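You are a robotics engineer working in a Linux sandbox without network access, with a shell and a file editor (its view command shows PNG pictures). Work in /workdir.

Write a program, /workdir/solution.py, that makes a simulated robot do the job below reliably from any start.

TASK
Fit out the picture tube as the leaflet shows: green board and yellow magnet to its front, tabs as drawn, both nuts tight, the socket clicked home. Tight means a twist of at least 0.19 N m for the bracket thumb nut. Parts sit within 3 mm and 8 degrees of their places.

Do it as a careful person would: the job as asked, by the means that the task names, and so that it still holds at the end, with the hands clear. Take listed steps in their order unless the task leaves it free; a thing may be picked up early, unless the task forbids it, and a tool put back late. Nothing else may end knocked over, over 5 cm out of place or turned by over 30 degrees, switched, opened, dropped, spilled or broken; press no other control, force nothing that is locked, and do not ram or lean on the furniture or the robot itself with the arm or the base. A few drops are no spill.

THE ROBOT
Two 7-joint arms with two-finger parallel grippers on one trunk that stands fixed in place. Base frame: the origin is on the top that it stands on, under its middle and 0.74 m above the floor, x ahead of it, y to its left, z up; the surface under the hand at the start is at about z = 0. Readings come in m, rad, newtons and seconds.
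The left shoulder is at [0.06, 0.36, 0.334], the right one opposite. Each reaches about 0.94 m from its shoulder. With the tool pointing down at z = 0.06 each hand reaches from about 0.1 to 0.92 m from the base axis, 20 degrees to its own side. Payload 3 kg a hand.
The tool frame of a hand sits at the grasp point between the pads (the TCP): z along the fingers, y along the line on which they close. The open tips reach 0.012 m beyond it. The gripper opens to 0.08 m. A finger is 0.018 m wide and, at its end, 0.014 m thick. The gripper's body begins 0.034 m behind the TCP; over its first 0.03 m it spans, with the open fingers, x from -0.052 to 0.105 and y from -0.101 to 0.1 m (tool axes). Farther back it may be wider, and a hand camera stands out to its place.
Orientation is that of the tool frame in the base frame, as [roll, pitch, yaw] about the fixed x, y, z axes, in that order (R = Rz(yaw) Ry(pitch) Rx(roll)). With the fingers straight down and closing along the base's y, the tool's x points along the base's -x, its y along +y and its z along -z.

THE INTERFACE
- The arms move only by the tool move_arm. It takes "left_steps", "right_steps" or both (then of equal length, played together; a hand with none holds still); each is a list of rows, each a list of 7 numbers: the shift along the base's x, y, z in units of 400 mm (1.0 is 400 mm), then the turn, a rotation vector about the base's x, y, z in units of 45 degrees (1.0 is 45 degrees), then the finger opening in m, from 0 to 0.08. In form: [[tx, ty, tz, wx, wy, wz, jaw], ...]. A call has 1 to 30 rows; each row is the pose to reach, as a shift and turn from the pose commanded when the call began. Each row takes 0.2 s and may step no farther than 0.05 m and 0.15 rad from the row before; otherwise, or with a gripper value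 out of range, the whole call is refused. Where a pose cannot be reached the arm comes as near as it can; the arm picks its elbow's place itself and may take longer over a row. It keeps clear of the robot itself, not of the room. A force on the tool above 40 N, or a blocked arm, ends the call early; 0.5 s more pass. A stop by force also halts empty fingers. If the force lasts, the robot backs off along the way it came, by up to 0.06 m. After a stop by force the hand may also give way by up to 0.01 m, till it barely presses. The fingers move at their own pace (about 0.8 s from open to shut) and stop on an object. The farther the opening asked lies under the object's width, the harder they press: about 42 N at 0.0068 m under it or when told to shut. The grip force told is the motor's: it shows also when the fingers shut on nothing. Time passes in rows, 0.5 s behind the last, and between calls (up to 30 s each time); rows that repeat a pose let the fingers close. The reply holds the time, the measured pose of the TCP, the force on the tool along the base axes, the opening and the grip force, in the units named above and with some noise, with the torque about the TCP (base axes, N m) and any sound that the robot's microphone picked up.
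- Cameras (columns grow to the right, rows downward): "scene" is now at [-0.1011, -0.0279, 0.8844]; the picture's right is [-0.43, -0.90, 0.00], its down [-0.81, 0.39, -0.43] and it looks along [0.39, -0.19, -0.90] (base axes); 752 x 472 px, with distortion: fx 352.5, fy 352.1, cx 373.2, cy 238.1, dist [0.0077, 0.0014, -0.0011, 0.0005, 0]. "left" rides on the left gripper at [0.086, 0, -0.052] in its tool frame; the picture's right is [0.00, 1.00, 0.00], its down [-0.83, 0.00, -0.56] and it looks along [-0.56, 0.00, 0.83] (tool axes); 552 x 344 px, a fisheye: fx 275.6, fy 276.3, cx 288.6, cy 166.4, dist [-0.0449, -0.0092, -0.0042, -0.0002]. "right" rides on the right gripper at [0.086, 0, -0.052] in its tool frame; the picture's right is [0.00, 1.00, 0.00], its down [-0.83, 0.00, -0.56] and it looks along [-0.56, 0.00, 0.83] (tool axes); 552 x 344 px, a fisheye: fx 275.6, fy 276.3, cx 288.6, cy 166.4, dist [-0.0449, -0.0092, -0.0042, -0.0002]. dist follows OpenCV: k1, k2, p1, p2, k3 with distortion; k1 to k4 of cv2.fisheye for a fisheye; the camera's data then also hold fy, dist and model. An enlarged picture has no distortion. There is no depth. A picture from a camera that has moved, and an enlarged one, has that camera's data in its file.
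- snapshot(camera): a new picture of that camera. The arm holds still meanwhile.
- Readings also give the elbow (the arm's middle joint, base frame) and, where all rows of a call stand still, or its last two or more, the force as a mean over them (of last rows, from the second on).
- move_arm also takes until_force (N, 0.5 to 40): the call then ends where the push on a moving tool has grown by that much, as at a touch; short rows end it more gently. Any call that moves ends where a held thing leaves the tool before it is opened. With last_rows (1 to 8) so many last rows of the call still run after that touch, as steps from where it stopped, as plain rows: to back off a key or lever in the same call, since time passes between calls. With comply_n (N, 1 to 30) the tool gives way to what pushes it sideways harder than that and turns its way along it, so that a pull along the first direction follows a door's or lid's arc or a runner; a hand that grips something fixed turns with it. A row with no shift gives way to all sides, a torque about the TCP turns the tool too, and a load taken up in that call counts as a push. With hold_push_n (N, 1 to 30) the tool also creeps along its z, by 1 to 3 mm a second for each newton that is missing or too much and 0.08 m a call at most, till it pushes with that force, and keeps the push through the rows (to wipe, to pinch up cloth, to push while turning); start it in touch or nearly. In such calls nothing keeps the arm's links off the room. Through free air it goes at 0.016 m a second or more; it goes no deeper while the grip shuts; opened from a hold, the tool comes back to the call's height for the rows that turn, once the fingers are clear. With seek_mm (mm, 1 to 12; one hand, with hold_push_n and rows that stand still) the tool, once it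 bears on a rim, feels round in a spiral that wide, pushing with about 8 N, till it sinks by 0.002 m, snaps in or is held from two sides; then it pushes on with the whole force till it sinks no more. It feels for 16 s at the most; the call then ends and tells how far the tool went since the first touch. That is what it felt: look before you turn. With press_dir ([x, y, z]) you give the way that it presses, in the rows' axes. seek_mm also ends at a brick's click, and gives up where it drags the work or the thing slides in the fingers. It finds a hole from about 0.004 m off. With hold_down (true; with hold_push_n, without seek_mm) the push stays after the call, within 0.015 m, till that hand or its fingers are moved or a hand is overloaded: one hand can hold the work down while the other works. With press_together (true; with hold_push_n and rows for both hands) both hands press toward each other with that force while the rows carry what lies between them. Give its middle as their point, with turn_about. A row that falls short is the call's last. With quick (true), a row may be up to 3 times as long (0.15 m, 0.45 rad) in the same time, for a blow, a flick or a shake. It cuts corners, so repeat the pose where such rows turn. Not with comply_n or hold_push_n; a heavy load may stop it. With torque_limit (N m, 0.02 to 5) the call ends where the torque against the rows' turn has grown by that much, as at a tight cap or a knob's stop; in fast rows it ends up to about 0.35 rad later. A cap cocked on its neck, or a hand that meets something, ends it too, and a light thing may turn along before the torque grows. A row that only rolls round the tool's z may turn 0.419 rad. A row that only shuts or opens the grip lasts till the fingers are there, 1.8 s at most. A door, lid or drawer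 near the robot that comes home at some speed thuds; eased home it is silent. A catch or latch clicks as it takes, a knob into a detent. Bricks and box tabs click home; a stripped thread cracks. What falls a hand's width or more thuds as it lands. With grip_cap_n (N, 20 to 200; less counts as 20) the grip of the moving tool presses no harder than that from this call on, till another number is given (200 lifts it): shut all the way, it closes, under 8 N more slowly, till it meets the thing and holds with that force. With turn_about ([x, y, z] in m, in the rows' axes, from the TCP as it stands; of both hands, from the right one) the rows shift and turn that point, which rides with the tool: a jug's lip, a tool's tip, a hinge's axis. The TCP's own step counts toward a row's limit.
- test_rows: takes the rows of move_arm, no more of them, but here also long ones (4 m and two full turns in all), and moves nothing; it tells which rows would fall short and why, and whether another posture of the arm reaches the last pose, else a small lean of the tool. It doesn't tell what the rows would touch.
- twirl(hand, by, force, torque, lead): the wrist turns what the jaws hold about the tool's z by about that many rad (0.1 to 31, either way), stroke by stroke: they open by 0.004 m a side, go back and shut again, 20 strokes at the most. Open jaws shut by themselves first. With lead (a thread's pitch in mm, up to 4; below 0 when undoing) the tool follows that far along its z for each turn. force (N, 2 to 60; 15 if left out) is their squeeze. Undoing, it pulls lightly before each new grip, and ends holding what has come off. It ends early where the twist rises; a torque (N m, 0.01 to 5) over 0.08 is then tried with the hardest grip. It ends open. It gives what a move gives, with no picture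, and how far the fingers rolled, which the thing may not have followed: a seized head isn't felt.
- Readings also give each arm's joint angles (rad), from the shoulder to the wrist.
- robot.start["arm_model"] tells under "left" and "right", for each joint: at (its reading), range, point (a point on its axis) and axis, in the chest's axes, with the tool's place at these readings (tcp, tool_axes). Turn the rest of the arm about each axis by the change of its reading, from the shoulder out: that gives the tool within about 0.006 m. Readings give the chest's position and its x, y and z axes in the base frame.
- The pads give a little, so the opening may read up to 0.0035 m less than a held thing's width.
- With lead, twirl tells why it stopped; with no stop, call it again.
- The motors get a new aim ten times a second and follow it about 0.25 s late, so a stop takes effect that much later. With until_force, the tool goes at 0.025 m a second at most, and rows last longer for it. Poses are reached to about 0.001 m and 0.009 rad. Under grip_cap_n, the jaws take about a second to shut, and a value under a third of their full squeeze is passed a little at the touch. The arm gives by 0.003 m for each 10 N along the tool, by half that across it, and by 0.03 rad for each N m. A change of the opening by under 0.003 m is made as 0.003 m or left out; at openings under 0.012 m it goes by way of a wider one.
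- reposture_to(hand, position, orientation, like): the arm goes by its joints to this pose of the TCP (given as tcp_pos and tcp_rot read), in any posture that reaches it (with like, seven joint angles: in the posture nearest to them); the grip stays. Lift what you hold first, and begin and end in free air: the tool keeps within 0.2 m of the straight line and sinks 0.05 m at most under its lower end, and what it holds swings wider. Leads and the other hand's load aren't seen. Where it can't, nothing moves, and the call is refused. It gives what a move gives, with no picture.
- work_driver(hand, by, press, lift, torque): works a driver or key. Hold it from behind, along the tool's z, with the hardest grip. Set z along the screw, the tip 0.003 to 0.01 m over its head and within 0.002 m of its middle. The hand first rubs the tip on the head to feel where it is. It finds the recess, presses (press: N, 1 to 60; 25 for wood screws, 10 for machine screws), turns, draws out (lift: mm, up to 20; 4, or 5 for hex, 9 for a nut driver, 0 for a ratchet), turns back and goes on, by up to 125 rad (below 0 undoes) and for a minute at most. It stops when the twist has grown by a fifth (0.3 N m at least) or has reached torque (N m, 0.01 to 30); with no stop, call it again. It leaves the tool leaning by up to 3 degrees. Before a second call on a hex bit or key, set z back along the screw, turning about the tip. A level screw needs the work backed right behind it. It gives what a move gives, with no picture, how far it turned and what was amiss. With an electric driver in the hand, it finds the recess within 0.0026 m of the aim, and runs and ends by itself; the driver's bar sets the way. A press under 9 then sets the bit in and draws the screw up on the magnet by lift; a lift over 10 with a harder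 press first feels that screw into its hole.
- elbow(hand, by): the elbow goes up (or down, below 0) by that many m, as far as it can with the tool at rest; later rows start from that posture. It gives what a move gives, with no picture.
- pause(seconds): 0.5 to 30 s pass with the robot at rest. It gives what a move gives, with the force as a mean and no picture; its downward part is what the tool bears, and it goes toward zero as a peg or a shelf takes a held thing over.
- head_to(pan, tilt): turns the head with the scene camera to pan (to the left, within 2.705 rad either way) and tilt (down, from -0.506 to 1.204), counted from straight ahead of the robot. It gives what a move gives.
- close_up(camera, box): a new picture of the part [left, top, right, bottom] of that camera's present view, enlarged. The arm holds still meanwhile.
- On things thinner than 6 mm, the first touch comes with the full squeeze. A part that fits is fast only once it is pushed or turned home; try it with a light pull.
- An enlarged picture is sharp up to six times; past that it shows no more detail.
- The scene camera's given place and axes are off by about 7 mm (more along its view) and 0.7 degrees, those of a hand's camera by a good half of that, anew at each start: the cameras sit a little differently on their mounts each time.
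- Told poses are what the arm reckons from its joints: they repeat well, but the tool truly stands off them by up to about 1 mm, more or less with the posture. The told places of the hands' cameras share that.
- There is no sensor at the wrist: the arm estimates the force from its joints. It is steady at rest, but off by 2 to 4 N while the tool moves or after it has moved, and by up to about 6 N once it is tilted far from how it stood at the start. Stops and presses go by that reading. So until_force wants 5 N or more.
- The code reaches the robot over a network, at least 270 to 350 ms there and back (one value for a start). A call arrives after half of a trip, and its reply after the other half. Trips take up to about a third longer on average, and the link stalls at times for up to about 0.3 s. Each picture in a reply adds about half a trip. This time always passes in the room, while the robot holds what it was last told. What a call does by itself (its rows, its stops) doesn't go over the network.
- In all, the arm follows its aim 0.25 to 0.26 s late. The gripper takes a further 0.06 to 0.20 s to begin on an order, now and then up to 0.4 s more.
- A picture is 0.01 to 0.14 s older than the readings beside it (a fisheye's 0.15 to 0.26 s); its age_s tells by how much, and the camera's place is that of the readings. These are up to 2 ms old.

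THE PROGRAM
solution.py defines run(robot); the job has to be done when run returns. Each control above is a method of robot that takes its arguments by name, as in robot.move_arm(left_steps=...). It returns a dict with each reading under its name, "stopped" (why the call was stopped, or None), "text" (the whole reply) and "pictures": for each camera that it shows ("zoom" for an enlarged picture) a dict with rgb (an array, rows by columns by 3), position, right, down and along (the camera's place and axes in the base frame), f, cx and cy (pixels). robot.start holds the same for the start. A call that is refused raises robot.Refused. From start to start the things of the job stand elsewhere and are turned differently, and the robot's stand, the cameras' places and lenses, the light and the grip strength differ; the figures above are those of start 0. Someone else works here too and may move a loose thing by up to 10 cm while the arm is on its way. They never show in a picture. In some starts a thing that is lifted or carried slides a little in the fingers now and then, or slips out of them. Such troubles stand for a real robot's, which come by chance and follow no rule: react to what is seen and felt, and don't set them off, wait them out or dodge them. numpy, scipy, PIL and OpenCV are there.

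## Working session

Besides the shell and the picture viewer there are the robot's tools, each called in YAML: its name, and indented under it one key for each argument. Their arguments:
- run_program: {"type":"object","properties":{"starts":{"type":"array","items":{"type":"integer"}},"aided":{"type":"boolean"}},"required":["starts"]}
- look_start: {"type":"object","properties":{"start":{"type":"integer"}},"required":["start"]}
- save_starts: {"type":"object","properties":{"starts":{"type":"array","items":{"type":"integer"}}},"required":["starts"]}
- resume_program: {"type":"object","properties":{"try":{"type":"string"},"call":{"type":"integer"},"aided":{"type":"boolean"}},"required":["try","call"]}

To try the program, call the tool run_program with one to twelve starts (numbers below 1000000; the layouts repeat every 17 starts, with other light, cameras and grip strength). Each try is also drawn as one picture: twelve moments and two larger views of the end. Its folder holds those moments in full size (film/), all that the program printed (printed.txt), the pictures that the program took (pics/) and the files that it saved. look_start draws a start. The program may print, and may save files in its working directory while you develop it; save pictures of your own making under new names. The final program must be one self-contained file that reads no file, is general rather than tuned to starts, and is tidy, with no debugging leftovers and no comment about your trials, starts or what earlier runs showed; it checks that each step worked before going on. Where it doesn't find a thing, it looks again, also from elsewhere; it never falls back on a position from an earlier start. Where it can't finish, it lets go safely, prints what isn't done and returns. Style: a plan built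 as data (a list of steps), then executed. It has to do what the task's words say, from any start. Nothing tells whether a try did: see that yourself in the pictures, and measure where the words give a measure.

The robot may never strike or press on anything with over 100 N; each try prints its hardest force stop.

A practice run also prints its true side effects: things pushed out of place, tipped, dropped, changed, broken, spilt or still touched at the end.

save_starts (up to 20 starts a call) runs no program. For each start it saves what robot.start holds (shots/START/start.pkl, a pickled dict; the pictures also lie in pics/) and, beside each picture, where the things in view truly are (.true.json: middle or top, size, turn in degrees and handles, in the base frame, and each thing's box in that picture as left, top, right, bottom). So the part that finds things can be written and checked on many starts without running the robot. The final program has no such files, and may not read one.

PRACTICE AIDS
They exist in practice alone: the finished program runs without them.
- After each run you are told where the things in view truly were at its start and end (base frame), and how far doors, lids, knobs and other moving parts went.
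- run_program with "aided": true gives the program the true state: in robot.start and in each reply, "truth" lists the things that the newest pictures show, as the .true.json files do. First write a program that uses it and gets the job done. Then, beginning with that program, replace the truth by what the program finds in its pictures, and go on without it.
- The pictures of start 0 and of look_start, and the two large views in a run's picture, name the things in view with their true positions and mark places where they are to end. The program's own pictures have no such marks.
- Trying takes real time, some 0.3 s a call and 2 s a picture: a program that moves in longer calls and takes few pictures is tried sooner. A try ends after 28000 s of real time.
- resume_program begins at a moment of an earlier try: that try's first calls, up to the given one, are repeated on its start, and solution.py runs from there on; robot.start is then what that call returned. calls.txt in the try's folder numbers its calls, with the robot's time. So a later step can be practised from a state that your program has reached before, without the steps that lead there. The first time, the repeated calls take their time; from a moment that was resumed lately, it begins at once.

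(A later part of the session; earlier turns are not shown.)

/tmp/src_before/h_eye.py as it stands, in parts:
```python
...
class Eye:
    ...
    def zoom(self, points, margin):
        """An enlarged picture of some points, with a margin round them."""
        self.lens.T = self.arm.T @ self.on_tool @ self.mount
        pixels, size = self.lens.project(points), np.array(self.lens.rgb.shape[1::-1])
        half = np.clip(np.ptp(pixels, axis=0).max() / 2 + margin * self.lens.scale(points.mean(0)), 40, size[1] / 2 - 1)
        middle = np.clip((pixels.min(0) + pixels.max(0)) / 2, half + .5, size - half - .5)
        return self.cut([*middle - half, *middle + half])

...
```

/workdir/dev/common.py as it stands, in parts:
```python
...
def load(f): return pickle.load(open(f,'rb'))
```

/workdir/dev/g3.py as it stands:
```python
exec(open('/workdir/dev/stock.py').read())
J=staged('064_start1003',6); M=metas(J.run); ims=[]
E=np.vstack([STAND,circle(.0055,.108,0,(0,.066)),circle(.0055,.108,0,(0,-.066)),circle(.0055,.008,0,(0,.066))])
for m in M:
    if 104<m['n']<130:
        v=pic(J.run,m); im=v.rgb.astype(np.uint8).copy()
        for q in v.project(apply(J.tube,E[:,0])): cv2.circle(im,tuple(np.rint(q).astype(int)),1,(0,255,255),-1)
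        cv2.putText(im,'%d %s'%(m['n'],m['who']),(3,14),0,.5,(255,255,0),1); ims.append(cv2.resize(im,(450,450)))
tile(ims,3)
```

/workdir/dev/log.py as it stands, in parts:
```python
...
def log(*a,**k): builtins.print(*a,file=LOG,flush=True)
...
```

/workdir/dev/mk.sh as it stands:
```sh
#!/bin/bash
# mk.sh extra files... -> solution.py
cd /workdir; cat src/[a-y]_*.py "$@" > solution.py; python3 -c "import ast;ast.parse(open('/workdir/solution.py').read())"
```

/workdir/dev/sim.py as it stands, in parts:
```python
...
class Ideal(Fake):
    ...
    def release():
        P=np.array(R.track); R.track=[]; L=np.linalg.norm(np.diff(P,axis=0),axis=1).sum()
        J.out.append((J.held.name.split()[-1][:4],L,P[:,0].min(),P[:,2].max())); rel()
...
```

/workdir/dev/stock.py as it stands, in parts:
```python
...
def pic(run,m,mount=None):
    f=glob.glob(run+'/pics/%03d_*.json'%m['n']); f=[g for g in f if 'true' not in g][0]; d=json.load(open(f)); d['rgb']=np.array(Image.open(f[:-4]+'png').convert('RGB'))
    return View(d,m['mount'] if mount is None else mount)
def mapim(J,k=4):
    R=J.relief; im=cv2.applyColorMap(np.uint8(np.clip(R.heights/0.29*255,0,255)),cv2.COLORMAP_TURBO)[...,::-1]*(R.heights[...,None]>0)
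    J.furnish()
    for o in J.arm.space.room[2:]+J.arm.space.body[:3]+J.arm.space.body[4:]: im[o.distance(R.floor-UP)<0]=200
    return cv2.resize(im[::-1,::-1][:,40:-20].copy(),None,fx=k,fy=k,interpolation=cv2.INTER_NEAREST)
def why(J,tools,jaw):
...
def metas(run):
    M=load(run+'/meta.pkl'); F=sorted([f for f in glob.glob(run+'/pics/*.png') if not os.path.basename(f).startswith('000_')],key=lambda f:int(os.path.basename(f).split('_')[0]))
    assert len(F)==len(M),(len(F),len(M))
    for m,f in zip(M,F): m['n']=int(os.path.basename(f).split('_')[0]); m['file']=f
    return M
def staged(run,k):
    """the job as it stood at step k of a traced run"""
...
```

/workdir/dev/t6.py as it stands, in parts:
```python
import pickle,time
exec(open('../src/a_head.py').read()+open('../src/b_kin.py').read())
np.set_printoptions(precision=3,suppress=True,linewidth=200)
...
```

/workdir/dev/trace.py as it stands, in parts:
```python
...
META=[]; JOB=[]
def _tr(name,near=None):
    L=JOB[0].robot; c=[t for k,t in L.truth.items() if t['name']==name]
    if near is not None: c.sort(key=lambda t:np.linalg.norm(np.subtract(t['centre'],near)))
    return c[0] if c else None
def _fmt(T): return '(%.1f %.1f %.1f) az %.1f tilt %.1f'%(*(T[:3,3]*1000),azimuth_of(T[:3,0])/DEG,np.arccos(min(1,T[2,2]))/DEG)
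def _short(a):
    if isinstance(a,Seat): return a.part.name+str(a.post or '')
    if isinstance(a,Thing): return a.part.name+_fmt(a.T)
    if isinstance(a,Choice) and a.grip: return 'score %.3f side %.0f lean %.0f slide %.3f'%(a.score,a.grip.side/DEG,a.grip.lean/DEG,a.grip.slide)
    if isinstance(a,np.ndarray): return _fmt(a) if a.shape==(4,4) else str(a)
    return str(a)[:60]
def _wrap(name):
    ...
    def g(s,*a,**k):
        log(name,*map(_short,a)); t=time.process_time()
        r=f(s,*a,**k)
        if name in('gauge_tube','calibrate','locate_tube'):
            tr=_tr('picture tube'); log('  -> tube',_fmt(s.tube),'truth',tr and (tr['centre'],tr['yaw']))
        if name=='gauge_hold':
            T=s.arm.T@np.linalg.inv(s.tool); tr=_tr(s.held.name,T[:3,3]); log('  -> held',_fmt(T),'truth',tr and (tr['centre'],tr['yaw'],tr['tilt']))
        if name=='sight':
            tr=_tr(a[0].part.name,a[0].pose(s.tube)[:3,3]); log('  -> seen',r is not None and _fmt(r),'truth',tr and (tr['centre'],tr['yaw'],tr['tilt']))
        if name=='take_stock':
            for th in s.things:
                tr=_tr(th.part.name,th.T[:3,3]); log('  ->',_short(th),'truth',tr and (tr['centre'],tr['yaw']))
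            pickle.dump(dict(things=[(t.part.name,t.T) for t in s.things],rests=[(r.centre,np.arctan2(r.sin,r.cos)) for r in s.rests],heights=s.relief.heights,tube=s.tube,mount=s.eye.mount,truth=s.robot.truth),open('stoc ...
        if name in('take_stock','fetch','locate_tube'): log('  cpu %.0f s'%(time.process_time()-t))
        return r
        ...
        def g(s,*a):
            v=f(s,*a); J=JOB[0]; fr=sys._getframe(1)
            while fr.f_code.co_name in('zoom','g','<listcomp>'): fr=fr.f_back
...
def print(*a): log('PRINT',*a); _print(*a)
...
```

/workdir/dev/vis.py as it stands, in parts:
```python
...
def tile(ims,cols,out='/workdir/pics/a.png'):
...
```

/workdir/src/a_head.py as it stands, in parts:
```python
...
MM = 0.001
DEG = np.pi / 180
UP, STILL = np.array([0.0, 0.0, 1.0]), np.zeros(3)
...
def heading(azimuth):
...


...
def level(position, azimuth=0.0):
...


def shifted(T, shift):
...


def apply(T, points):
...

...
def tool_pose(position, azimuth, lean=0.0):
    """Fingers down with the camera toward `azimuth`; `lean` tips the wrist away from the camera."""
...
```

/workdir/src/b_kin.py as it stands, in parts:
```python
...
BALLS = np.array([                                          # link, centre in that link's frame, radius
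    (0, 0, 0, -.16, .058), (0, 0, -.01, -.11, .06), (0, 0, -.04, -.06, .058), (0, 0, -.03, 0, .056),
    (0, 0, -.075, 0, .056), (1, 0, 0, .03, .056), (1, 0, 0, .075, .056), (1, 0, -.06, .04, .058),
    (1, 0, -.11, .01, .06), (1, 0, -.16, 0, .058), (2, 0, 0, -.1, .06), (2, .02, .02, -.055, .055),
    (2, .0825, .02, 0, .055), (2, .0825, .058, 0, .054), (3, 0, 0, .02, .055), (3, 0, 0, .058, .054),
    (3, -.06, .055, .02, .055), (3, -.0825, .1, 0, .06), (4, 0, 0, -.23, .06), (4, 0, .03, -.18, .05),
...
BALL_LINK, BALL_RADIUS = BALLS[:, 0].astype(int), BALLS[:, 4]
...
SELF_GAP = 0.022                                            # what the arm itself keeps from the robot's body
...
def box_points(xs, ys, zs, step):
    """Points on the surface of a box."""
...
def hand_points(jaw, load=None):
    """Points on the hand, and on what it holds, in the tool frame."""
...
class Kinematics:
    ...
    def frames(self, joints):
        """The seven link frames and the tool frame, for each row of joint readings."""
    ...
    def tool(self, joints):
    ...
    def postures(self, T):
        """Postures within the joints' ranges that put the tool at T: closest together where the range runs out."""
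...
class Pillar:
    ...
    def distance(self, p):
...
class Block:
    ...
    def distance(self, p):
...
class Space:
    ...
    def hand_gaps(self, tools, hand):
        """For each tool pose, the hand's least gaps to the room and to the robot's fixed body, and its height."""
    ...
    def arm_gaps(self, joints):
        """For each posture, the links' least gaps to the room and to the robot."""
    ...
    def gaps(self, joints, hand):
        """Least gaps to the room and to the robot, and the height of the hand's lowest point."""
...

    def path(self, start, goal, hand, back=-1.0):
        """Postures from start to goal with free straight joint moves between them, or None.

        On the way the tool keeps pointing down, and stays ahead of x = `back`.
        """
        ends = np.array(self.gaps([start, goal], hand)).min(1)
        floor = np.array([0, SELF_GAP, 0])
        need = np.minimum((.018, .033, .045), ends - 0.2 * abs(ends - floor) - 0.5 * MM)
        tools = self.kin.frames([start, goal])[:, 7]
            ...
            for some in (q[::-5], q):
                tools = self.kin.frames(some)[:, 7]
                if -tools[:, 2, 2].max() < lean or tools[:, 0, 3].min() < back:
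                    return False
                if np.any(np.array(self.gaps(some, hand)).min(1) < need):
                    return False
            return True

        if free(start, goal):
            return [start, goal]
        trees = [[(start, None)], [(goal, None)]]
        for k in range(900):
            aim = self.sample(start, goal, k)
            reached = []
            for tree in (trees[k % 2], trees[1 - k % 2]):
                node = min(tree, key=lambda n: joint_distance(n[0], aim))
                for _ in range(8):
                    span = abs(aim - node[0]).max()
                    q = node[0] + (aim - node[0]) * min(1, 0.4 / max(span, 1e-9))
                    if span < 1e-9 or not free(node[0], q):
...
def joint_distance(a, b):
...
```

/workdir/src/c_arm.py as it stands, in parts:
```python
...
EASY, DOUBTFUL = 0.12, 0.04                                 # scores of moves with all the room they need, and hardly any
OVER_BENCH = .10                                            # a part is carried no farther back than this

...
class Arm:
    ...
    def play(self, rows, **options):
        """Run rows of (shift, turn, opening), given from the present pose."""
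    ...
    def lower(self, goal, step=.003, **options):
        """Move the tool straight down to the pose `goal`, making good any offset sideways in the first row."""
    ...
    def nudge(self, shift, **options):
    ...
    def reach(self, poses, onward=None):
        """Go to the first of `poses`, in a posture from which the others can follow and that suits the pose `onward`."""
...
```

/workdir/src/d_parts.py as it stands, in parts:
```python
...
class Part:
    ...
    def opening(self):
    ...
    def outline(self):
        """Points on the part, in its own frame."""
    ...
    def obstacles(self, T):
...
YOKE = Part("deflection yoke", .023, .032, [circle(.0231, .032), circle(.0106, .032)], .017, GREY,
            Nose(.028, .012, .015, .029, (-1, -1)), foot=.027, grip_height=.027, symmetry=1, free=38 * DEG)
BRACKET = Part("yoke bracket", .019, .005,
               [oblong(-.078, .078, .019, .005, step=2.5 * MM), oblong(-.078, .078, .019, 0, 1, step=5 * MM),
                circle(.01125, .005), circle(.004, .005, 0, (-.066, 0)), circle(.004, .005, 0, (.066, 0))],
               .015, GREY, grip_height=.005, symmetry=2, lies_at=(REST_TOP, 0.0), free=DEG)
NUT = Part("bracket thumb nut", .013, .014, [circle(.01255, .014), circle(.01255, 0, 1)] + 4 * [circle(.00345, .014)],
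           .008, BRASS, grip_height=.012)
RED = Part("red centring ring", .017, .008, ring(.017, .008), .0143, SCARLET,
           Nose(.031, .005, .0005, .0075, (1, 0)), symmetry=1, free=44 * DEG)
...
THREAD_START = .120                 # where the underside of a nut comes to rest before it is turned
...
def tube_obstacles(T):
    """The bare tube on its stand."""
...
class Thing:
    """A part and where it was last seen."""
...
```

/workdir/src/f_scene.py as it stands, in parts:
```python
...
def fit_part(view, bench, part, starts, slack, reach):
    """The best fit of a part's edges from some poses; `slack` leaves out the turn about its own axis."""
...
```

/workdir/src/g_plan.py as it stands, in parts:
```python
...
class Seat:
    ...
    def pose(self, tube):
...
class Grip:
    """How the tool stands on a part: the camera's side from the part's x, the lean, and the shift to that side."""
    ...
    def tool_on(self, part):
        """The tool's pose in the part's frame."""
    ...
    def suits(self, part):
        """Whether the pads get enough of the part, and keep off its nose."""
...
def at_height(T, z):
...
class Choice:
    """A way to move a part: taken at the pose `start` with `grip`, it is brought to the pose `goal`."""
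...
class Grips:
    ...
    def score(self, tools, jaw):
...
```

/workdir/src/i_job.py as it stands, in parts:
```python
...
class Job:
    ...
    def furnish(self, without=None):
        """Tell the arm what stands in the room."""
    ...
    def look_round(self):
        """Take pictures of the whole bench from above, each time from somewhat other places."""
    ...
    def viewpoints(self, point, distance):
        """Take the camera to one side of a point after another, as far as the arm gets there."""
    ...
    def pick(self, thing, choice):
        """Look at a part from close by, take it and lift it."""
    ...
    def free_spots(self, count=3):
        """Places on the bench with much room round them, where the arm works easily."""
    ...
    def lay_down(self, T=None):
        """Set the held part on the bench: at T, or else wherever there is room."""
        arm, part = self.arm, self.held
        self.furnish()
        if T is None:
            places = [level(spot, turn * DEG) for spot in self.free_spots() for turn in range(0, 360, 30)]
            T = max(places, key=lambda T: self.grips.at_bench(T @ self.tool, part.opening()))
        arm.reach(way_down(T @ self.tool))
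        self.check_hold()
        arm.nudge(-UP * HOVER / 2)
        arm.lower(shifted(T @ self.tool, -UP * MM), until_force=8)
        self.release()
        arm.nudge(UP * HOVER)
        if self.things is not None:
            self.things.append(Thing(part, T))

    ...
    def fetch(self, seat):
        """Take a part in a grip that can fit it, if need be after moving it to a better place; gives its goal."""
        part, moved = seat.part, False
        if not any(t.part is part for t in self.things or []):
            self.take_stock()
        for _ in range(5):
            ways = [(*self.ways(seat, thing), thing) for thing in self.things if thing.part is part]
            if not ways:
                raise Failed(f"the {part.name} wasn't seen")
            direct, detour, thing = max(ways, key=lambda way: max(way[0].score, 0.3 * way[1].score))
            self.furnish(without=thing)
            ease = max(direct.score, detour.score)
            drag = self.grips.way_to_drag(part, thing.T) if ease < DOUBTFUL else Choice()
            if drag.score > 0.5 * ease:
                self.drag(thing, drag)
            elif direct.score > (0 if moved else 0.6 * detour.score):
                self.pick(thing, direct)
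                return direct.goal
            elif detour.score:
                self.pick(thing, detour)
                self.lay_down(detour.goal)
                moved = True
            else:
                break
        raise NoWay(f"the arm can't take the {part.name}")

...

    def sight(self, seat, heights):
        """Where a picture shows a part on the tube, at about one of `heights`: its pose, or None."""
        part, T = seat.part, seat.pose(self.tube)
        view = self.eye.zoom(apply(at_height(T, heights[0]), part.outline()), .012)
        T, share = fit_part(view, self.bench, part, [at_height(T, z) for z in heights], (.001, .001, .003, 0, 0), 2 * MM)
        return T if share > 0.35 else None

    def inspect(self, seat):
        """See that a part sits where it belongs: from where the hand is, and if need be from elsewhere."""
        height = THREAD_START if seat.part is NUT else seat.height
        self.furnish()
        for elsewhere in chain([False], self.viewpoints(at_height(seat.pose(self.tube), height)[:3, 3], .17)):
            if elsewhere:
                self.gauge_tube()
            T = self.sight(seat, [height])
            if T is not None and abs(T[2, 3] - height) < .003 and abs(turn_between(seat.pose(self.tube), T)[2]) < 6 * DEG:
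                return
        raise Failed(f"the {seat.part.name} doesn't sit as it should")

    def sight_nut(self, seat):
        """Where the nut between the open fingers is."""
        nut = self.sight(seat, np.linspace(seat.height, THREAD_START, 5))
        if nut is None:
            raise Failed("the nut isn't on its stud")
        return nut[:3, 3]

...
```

View /workdir/pics/a.png

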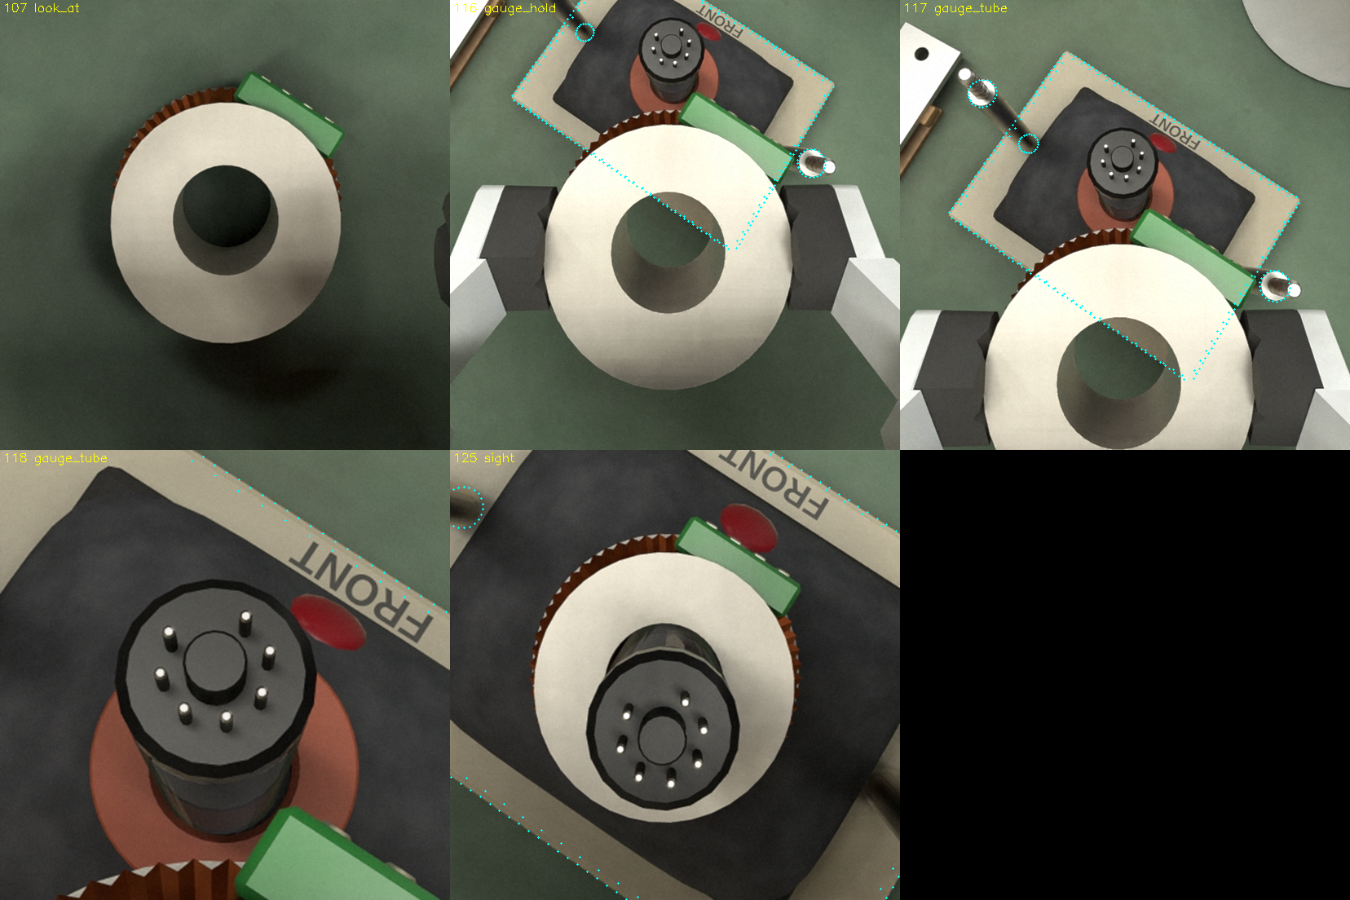

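```bash
cd /workdir; sed -i 's/104<m\[.n.\]<130/125<m["n"]<168/' dev/g3.py; OMP_NUM_THREADS=1 python3 dev/g3.py; ls runs/064_start1003/pics | grep "^1[3-6]"
```

```text
130_zoom.json
130_zoom.png
145_zoom.json
145_zoom.png
153_zoom.json
153_zoom.png
154_zoom.json
154_zoom.png
155_zoom.json
155_zoom.png
169_right.json
169_right.png
```

View /workdir/pics/a.png

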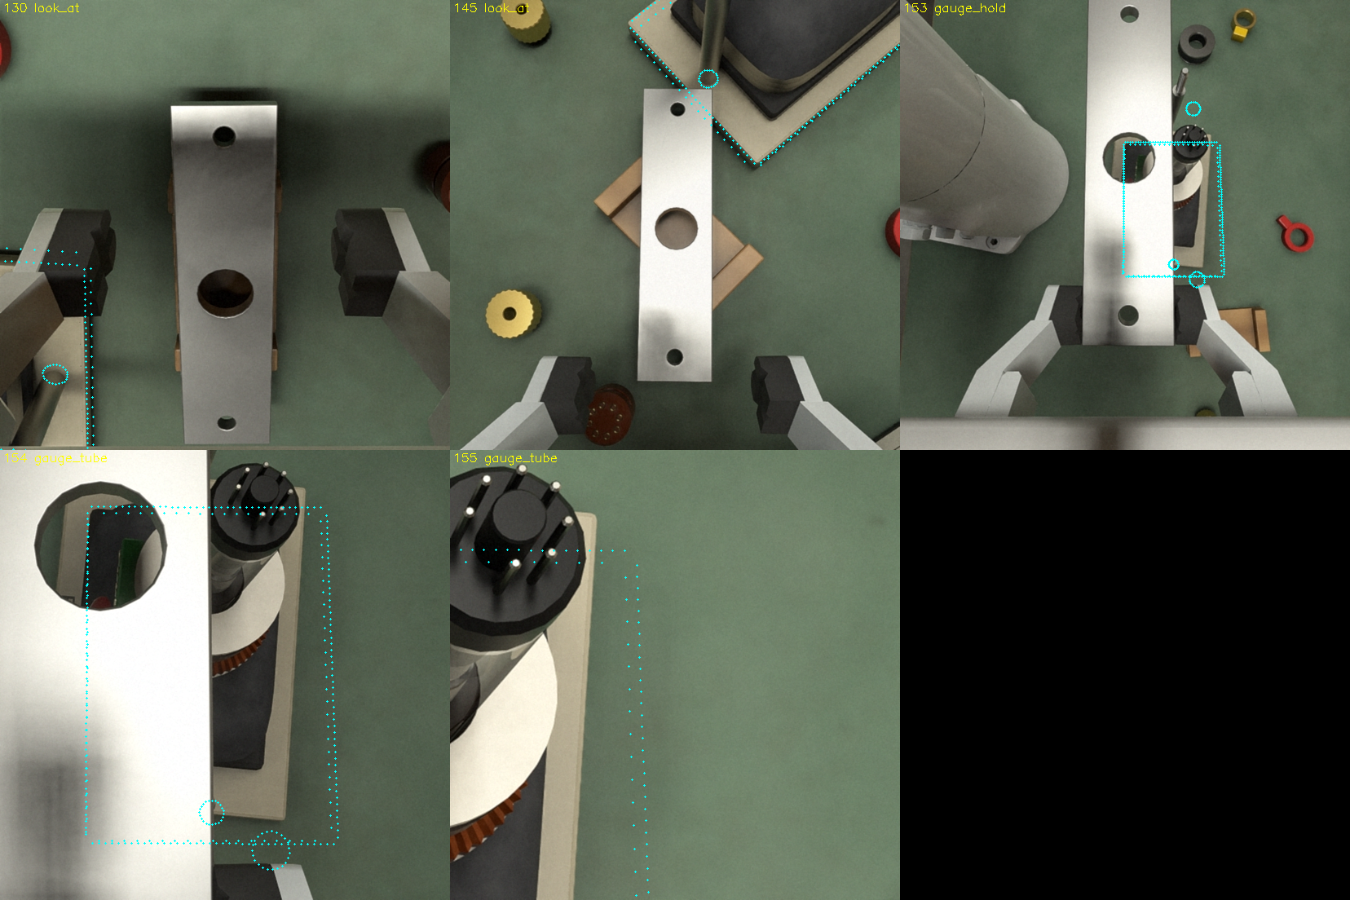

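```bash
cd /workdir; cat > dev/g2.py <<'E'
exec(open('/workdir/dev/stock.py').read())
import re
J=staged('064_start1003',6); S=J.arm.space; kin=J.arm.kin
L=open(J.run+'/log.txt').read().split('\n')
Q={}
for l in L:
    m=re.match(r'\s+#(\d+) repost.*q=(\[.*?\])',l)
    if m: Q[int(m[1])]=np.array(eval(m[2]))
tube=tube_obstacles(J.tube)+[o for s in J.fitted for o in s.part.obstacles(s.pose(J.tube))]
inv=np.linalg.inv(Grip(0,40*DEG,-.066,.014).tool_on(BRACKET)); dense=box_points((-.078,.078),(-.019,.019),(0,.005),.003)
for a,b in [(119,125),(125,126)]:
    for q in np.linspace(Q[a],Q[b],15):
        T=kin.tool(q)@inv; P=apply(T,dense); g=[o.distance(P).min() for o in tube]; k=np.argmin(g); gs=tube[k].distance(apply(T,BRACKET.outline())).min()
        print(a,'far end',apply(T,np.array([.078,0,0]))*1000,'gap %.0f (sparse %.0f) to'%(g[k]*1000,gs*1000),tube[k].centre,tube[k].top)
def near(q,T):
    P=kin.postures(T); return P[joint_distance(P,q).argmin()]
J=staged('064_start1003',11); S=J.arm.space; J.furnish(without=[t for t in J.things if t.part is RED][0])
T=at_height(kin.tool(Q[410]),.0225); q=near(Q[410],T); print(Q[410],q,S.arm_gaps([q]),S.hand_gaps(T[None],hand_points(.05)), why(J,[T],.05))
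F=kin.frames(q); print(((F[:, BALL_LINK, :3, :3] @ BALLS[:, 1:4, None])[..., 0] + F[:, BALL_LINK][..., :3, 3])[0,18:])
E
OMP_NUM_THREADS=1 python3 dev/g2.py; grep -A12 "#406 " runs/064_start1003/log.txt | cut -c1-250 | head -5
```

```text
119 far end [ 253.133 -488.037   72.717] gap 7 (sparse 7) to [ 0.256 -0.466] 0.108
119 far end [ 259.677 -486.495   81.376] gap 11 (sparse 12) to [ 0.256 -0.466] 0.108
119 far end [ 266.055 -484.753   90.061] gap 14 (sparse 16) to [ 0.256 -0.466] 0.108
119 far end [ 272.265 -482.805   98.762] gap 18 (sparse 18) to [ 0.256 -0.466] 0.108
119 far end [ 278.308 -480.648  107.467] gap 21 (sparse 21) to [ 0.256 -0.466] 0.108
119 far end [ 284.187 -478.276  116.164] gap 24 (sparse 26) to [ 0.256 -0.466] 0.108
119 far end [ 289.901 -475.687  124.843] gap 28 (sparse 28) to [ 0.256 -0.466] 0.13
119 far end [ 295.452 -472.877  133.491] gap 30 (sparse 30) to [ 0.256 -0.466] 0.13
119 far end [ 300.842 -469.844  142.098] gap 35 (sparse 35) to [ 0.256 -0.466] 0.13
119 far end [ 306.071 -466.585  150.652] gap 41 (sparse 41) to [ 0.256 -0.466] 0.13
119 far end [ 311.142 -463.099  159.142] gap 48 (sparse 48) to [ 0.256 -0.466] 0.13
119 far end [ 316.056 -459.384  167.558] gap 57 (sparse 57) to [ 0.256 -0.466] 0.13
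119 far end [ 320.815 -455.44   175.888] gap 65 (sparse 65) to [ 0.256 -0.466] 0.13
119 far end [ 325.42  -451.267  184.123] gap 74 (sparse 74) to [ 0.256 -0.466] 0.13
119 far end [ 329.874 -446.865  192.251] gap 80 (sparse 80) to [ 0.256 -0.4  ] 0.164
125 far end [ 329.874 -446.865  192.251] gap 80 (sparse 80) to [ 0.256 -0.4  ] 0.164
125 far end [ 310.792 -443.147  188.362] gap 63 (sparse 63) to [ 0.256 -0.4  ] 0.164
125 far end [ 293.172 -437.736  185.812] gap 47 (sparse 48) to [ 0.256 -0.4  ] 0.164
125 far end [ 277.097 -430.903  184.391] gap 34 (sparse 34) to [ 0.256 -0.4  ] 0.172
125 far end [ 262.614 -422.9    183.883] gap 21 (sparse 21) to [ 0.256 -0.4  ] 0.172
125 far end [ 249.748 -413.957  184.066] gap 13 (sparse 15) to [ 0.256 -0.4  ] 0.172
125 far end [ 238.511 -404.282  184.718] gap 13 (sparse 14) to [ 0.256 -0.4  ] 0.172
125 far end [ 228.903 -394.065  185.613] gap 13 (sparse 14) to [ 0.256 -0.4  ] 0.172
125 far end [ 220.924 -383.484  186.532] gap 14 (sparse 15) to [ 0.256 -0.4  ] 0.172
125 far end [ 214.574 -372.709  187.261] gap 15 (sparse 15) to [ 0.256 -0.4  ] 0.172
125 far end [ 209.853 -361.908  187.596] gap 17 (sparse 19) to [ 0.256 -0.4  ] 0.172
125 far end [ 206.763 -351.253  187.345] gap 20 (sparse 20) to [ 0.256 -0.4  ] 0.172
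125 far end [ 205.303 -340.929  186.331] gap 22 (sparse 23) to [ 0.256 -0.4  ] 0.172
125 far end [ 205.464 -331.133  184.395] gap 24 (sparse 24) to [ 0.256 -0.4  ] 0.172
125 far end [ 207.222 -322.078  181.397] gap 25 (sparse 25) to [ 0.256 -0.4  ] 0.172
[-0.43  0.16  0.18  2.64  0.11  0.68  0.18] [-0.405  0.334  0.15   2.61   0.09   0.537  0.184] (array([0.027]), array([0.036])) (array([0.009]), array([0.06]), array([0.009])) own 60 |  | r27 o42 m0.49
[[ 0.34  -0.442  0.472]
 [ 0.361 -0.415  0.425]
 [ 0.385 -0.377  0.378]
 [ 0.4   -0.364  0.33 ]
 [ 0.415 -0.369  0.252]
 [ 0.398 -0.416  0.249]
 [ 0.386 -0.448  0.246]
 [ 0.428 -0.457  0.232]
 [ 0.476 -0.477  0.25 ]
 [ 0.463 -0.469  0.208]
 [ 0.444 -0.457  0.147]]
   #406 move_a t=924 (1.6) p=[0.2501, -0.2705, 0.1356] w=0.0418 g=0 F=[-0.9, -0.7, 0.4] Tz=-0.01 
STEP 11 fit the red centring ring call 406
fit red centring ring
fetch red centring ring
ways red centring ring red centring ring(402.7 -434.5 0.0) az 129.5 tilt 0.0
```

```bash
cd /workdir; sed -n 1364,1560p runs/064_start1003/log.txt | grep -v "snapshot\|close_up\|repost\|fit <" | cut -c1-330 | head -30; cat > dev/g3.py <<'E'
exec(open('/workdir/dev/stock.py').read())
run='/workdir/runs/064_start1003'; N=[m['n'] for m in load(run+'/meta.pkl')]; M=metas(run); ims=[]
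for n,m in zip(N,M):
    if 405<n<452 and m['who']=='look_at':
        v=pic(run,m); im=v.rgb.astype(np.uint8).copy(); cv2.putText(im,'%d %s'%(n,m['who']),(3,14),0,.5,(255,255,0),1); ims.append(cv2.resize(im,(400,400)))
J=staged('064_start1003',11); ims.append(cv2.resize(mapim(J),(700,400)))
tile(ims,3)
E
OMP_NUM_THREADS=1 python3 dev/g3.py
```

```text
     sightings red centring ring ['0.74 (403.1 -434.1 0.3) az 130.5 tilt 0.0', '0.28 (400.5 -433.4 -0.4) az 126.5 tilt 0.0']
   #412 move_a t=938 (2.2) p=[0.4039, -0.4346, 0.036] w=0.0500 g=0 F=[0.0, -1.6, 0.3] Tz=-0.04 
   #413 move_a t=940 (2.2) p=[0.4045, -0.4345, 0.0225] w=0.0500 g=0 F=[-0.9, -2.1, 1.6] Tz=-0.09 stopped in row 7 (right hand): the force on the tool changed by as much as was asked; the commanded pose now l
PRINT fit the red centring ring: the hand met something beside the red centring ring
back_off
   #414 move_a t=944 (2.8) p=[0.404, -0.4349, 0.0803] w=0.0500 g=0 F=[-1.4, -1.0, 0.0] Tz=-0.18 
fit red centring ring
fetch red centring ring
take_stock
look_round
   #415 move_a t=945 (1.3) p=[0.404, -0.4349, 0.0801] w=0.0799 g=0 F=[-1.5, -1.0, -0.1] Tz=-0.18 
map_bench
  -> focus magnet(288.6 -191.6 0.0) az 0.0 tilt 0.0 truth ([0.29, -0.191, 0.007], -97.0)
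  -> ion trap(351.4 -156.7 0.0) az -109.5 tilt 0.0 truth ([0.351, -0.162, 0.005], -19.0)
  -> red centring ring(374.6 -476.5 0.0) az 132.0 tilt 0.0 truth ([0.371, -0.471, 0.004], -138.0)
  -> blue centring ring(390.0 -94.6 0.0) az 91.5 tilt 0.0 truth ([0.391, -0.087, 0.004], -178.0)
  -> neck socket(363.4 -630.8 0.0) az 14.5 tilt 0.0 truth ([0.364, -0.63, 0.009], -165.0)
  cpu 23 s
ways red centring ring red centring ring(374.6 -476.5 0.0) az 132.0 tilt 0.0
pick red centring ring(374.6 -476.5 0.0) az 132.0 tilt 0.0 score 0.082 side 14 lean 35 slide 0.000
approach red centring ring(374.6 -476.5 0.0) az 132.0 tilt 0.0 (376.1 -477.4 16.0) az 146.4 tilt 145.0 0.05 (241.0 -386.9 196.0) az 141.8 tilt 145.0
   #446 move_a t=1012 (11.6) p=[0.2202, -0.9902, 0.3502] w=0.0500 g=0 F=[-0.4, -2.5, 0.2] Tz=-0.04 
look_at red centring ring(374.6 -476.5 0.0) az 132.0 tilt 0.0
     sightings red centring ring ['0.86 (375.8 -476.5 0.5) az 132.5 tilt 0.0', '0.22 (370.2 -476.1 0.0) az 122.5 tilt 0.0']
   #451 move_a t=1023 (2.5) p=[0.3769, -0.4774, 0.0358] w=0.0500 g=0 F=[-0.6, -1.8, 2.4] Tz=-0.04 
   #452 move_a t=1026 (1.8) p=[0.3776, -0.4775, 0.016] w=0.0500 g=0 F=[0.8, -2.8, 1.8] Tz=0.01 
   #453 move_a t=1027 (1.0) p=[0.3775, -0.4774, 0.016] w=0.0318 g=42 F=[0.7, -2.8, 1.8] Tz=0.01 
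   #454 move_a t=1028 (1.3) p=[0.3776, -0.4781, 0.0762] w=0.0318 g=42 F=[-1.1, -1.6, 0.7] Tz=-0.28 
  cpu 24 s
thread red centring ring (239.6 -385.9 113.0) az 127.4 tilt 0.0 [0. 0.]
```

View /workdir/pics/a.png

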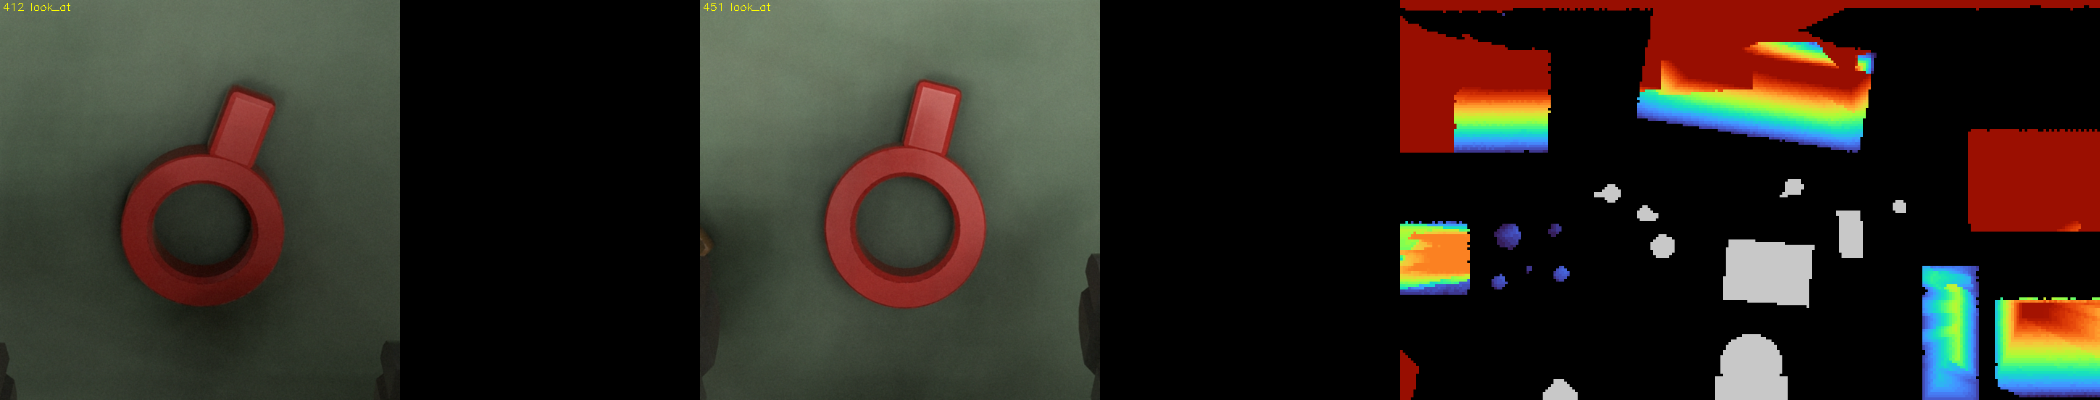

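```bash
cd /workdir; python3 - <<'E'
p='src/b_kin.py'; s=open(p).read()
a=s.index('    def path(self'); b=s.index('        if free(start, goal):')
s=s[:a]+'''    def path(self, start, goal, hand, back, wide):
        """Postures from start to goal with free straight joint moves between them, or None.

        On the way the tool keeps pointing down and stays ahead of x = `back`. The arm strays most in the middle of
        a move, so away from the ends the gap to the room has to widen, up to `wide`.
        """
        ends, tools = np.array(self.gaps([start, goal], hand)), self.kin.frames([start, goal])[:, 7]
        ends = ends - 0.2 * abs(ends - [[0], [SELF_GAP], [0]]) - 0.5 * MM
        places, need = tools[:, :3, 3], np.minimum((.033, .045), ends[1:].min(1))
        lean, back = min(np.cos(55 * DEG), -tools[:, 2, 2].max() - 0.02), min(back, places[:, 0].min() - .02)

        def free(a, b):
            q = np.linspace(a, b, int(abs(b - a).max() / 0.035) + 2)[1:]
            for some in (q[::-5], q):
                tools = self.kin.frames(some)[:, 7]
                if -tools[:, 2, 2].max() < lean or tools[:, 0, 3].min() < back:
                    return False
                room, *others = self.gaps(some, hand)
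                widened = ends[0] + 0.2 * np.linalg.norm(tools[:, None, :3, 3] - places, axis=-1)
                if np.any(room < np.minimum(wide, widened.min(1))) or np.any(np.min(others, 1) < need):
                    return False
            return True

'''+s[b:]
s=s.replace("for k in range(900):","for k in range(500):")
open(p,'w').write(s)
p='src/c_arm.py'; s=open(p).read()
s=s.replace('''        for _ in range(5):
            path = self.space.path(self.joints, goal, hand_points(max(self.jaw, self.width), self.load),
                                   -1.0 if self.load is None else OVER_BENCH)
            if path is None:
                break
''','''        hand, back = hand_points(max(self.jaw, self.width), self.load), -1 if self.load is None else OVER_BENCH
        for _ in range(5):
            path = next(filter(None, (self.space.path(self.joints, goal, hand, back, wide) for wide in WIDE)), None)
            if path is None:
                break
''')
s=s.replace('''OVER_BENCH = .10 ''','''WIDE = (.035, .018, .008)                                   # the gaps to keep on a way, the widest that can be had
OVER_BENCH = .10 ''')
open(p,'w').write(s)
p='src/i_job.py'; s=open(p).read()
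s=s.replace("arm.lower(shifted(T @ self.tool, -UP * MM), until_force=8)","arm.lower(shifted(T @ self.tool, UP * MM / 2), until_force=8)")
s=s.replace('''    def sight(self, seat, heights):
        """Where a picture shows a part on the tube, at about one of `heights`: its pose, or None."""
        part, T = seat.part, seat.pose(self.tube)
        view = self.eye.zoom(apply(at_height(T, heights[0]), part.outline()), .012)
        T, share = fit_part(view, self.bench, part, [at_height(T, z) for z in heights], (.001, .001, .003, 0, 0), 2 * MM)
        return T if share > 0.35 else None
''','''    def sight(self, part, poses):
        """Where a picture shows a part on the tube, near one of `poses`: its pose, or None."""
        view = self.eye.zoom(apply(poses[0], part.outline()), .012)
        T, share = fit_part(view, self.bench, part, poses, (.001, .001, .003, 0, 0), 2 * MM)
        return T if share > 0.35 else None
''')
s=s.replace("T = self.sight(seat, [height])","T = self.sight(seat.part, [at_height(seat.pose(self.tube), height)])")
s=s.replace('''        nut = self.sight(seat, np.linspace(seat.height, THREAD_START, 5))
''','''        nut = self.sight(NUT, [level((*T[:2, 3], z)) for T in (seat.pose(self.tube), self.arm.T)
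                               for z in np.linspace(seat.height, THREAD_START, 5)])
''')
open(p,'w').write(s)
p='dev/trace.py'; s=open(p).read()
s=s.replace("tr=_tr(a[0].part.name,a[0].pose(s.tube)[:3,3]); log('  -> seen'","tr=_tr(a[0].name,a[1][0][:3,3]); log('  -> seen'")
s=s.replace("def _short(a):\n","def _short(a):\n    if isinstance(a,Part): return a.name\n    if isinstance(a,list): return '[%d]'%len(a)\n")
open(p,'w').write(s)
E
cat dev/sim.py; grep -n "\.path(" dev/*.py src/*.py
```

```text
# planner-only rehearsal: no vision, ideal arm
exec(open('/workdir/dev/stock.py').read())
class Ideal(Fake):
    def __init__(s,n):
        Fake.__init__(s,n); s.kin=Kinematics(s.start,'right'); s.q=np.array(s.start['right_joint angles']); s.w=.08; s.track=[]; s.J=None; s.bad=0
    def reply(s):
        T=s.kin.tool(s.q)
        return {'right_tcp_pos':T[:3,3],'right_tcp_rot':Rotation.from_matrix(T[:3,:3]).as_euler('xyz'),'right_joint angles':s.q,'right_width':s.w,'right_gripper_force':20,'right_contact_force':[0,0,0],'stopped':None}
    def go(s,q):
        if s.J.held: s.track+=list(s.kin.frames(np.linspace(s.q,q,8))[:,7,:3,3])
        s.q=np.array(q)
    def reposture_to(s,like,**k): s.go(like); return s.reply()
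    def move_arm(s,right_steps,**k):
        T0=s.kin.tool(s.q)
        for r in right_steps:
            r=np.array(r)
            if abs(r[:6]).max()<1e-9: continue
            T=pose(T0[:3,3]+r[:3]*.4,r[3:6]*np.pi/4)@pose(-T0[:3,3])@T0; Q=s.kin.postures(T)
            if not len(Q): s.bad+=1; continue
            d=joint_distance(Q,s.q); s.bad+=d.min()>.8; s.go(Q[d.argmin()])
        s.w=right_steps[-1][6] or 2*s.part.radius; return s.reply()
def ideal(J,n):
    R=Ideal(n); R.J=J; J.robot=J.arm.robot=R
    def look_at(th): R.part=th.part; return th.T
    J.look_at=look_at; J.holds=lambda:True; J.gauge_hold=J.gauge_tube=lambda:None; J.inspect=lambda s:None; J.click_home=lambda:None; J.take_stock=lambda:[]
    J.out=[]; rel=J.release
    def release():
        P=np.array(R.track); R.track=[]; L=np.linalg.norm(np.diff(P,axis=0),axis=1).sum()
        J.out.append((J.held.name.split()[-1][:4],L,P[:,0].min(),P[:,2].max())); rel()
    J.release=release
    J.furnish(); R.q=J.arm.course([tool_pose((.22,-.94-(.0),SURVEY_HEIGHT),180*DEG,30*DEG)],hand_points(.08),np.array([-.9,.9,0,1.5,0,.5,0]))[0][1]; J.arm.note(R.reply())
    return R
def rehearse(J,R,tag):
    t=time.time(); tr=[]
    for seat in SEATS:
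        for k in range(3):
            try:
                if k: J.back_off()
                J.fit(seat); break
            except Failed as e: tr.append(str(e))
        else: tr.append('GAVE UP'); break
    o=J.out; print(tag,'n=%d L=%.1f bad=%d %.0fs'%(len(o),sum(x[1] for x in o),R.bad,time.time()-t),['%s L%.1f x%.2f z%.2f'%x for x in o if x[1]>1 or x[2]<.05 or x[3]>.33],tr,flush=True)
if __name__=='__main__' and sys.argv[0].endswith('sim.py'):
    for n in map(int,sys.argv[1:]):
        J=stocked(n); R=ideal(J,n); rehearse(J,R,n)
dev/w5.py:6:    p=c and A.space.path(A.joints,c[0][1],hand_points(.08))
src/c_arm.py:107:            path = next(filter(None, (self.space.path(self.joints, goal, hand, back, wide) for wide in WIDE)), None)
```

```bash
cd /workdir; (OMP_NUM_THREADS=1 python3 dev/sim.py 17 18 19 20 21 22 23 24 > /tmp/simA.txt 2>&1 &) ; (OMP_NUM_THREADS=1 python3 dev/sim.py 25 26 27 28 29 30 31 33 > /tmp/simB.txt 2>&1 &)
cat > dev/x3.py <<'E'

# ---------------------------------------------------------------- drop experiment
def _seen(job,name,near):
    o=job.robot.snapshot(camera='right'); META.append(dict(n=job.robot.n,who='skip'))
    c=[t for t in o.get('truth') or [] if t['name']==name]; c.sort(key=lambda t:np.linalg.norm(np.subtract(t['centre'][:2],near[:2])))
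    return c[0] if c else None
def drop_all(job):
    arm=job.arm; rng=np.random.default_rng(int(job.robot.start['pictures']['right']['rgb'].sum())); job.landed=[]
    pickle.dump(dict(things=[(t.part.name,t.T) for t in job.things],rests=[(r.centre,np.arctan2(r.sin,r.cos)) for r in job.rests],heights=job.relief.heights.astype(np.float16),tube=job.tube,mount=job.eye.mount,bench=job.bench,fitted=0,jaw=job.arm.jaw,call=job.robot.n,truth=job.robot.truth),open('state_4.pkl','wb'))
    for thing in sorted(job.things,key=lambda t:-t.T[1,3]):
        part=thing.part; keep=job.things
        try:
            job.furnish(without=thing)
            grips=[Grip(s*DEG,l*DEG,-.066*(part is BRACKET),thing.T[2,3]) for s in range(0,360,20) for l in (35,20)]
            takes=[Choice(job.grips.take(part,thing.T,g),g,thing.T,thing.T) for g in grips if g.suits(part)]
            take=max(takes,key=lambda t:t.score)
            if take.score<.04: log('SKIP',part.name); continue
            job.pick(thing,take); job.furnish()
            spot=job.free_spots()[0]; forced=part is not BRACKET and rng.random()<.5; h=rng.uniform(.03,.06) if forced else rng.uniform(.07,.19)
            lean=(take.grip.lean-rng.uniform(45,70)*DEG) if forced else take.grip.lean
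            v=heading(rng.uniform(0,6.28))*rng.uniform(0,.04)
            opts=[tool_pose(spot+UP*(h+.03)-2*v,a*DEG,lean) for a in range(0,360,30)]
            T=max(opts,key=lambda T:job.grips.score([T,shifted(T,4*v)],.06))
            arm.reach([T,shifted(T,4*v)])
            w=arm.jaw; arm.play([(v*k,STILL,w if k<2 else part.opening()) for k in range(1,5)]); job.held=arm.load=None
            job.robot.pause(seconds=2)
            t=None
            for _ in job.viewpoints(spot,.3):
                t=_seen(job,part.name,spot); break
            log('DROP',part.name,'forced' if forced else 'natural','h %.3f v %.2f'%(h,np.linalg.norm(v)*5),'spot',spot,t and (t['centre'],t['yaw'],t['tilt'],t.get('foot_top_z')))
            if t:
                job.things.append(Thing(replace(part,height=.05 if part is YOKE else .03,radius=.085 if part is BRACKET else .035),level((*t['centre'][:2],0)))); job.landed.append((part,t))
        except (Failed,job.robot.Refused) as e:
            log('TROUBLE',part.name,e); job.things=job.things or keep
            if job.held: job.release()
            arm.nudge(UP*.05)
    log('DROPPED call',job.robot.n)
def close_views(job):
    job.look_round(); job.furnish(); out=[]
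    for part,t in job.landed:
        if t['tilt']<3: continue
        c=np.array(t['centre']); 
        for _ in islice(job.viewpoints(c,.19),3):
            job.eye.zoom(c[None],.1 if part is BRACKET else .045); META[-1].update(part=part.name,t=t)
_Job_fit=PLAN
PLAN=PLAN[:4]+[('drop',drop_all),('views',close_views)]
E
dev/mk.sh dev/log.py dev/trace.py dev/x3.py
```

```text
(no output)
```

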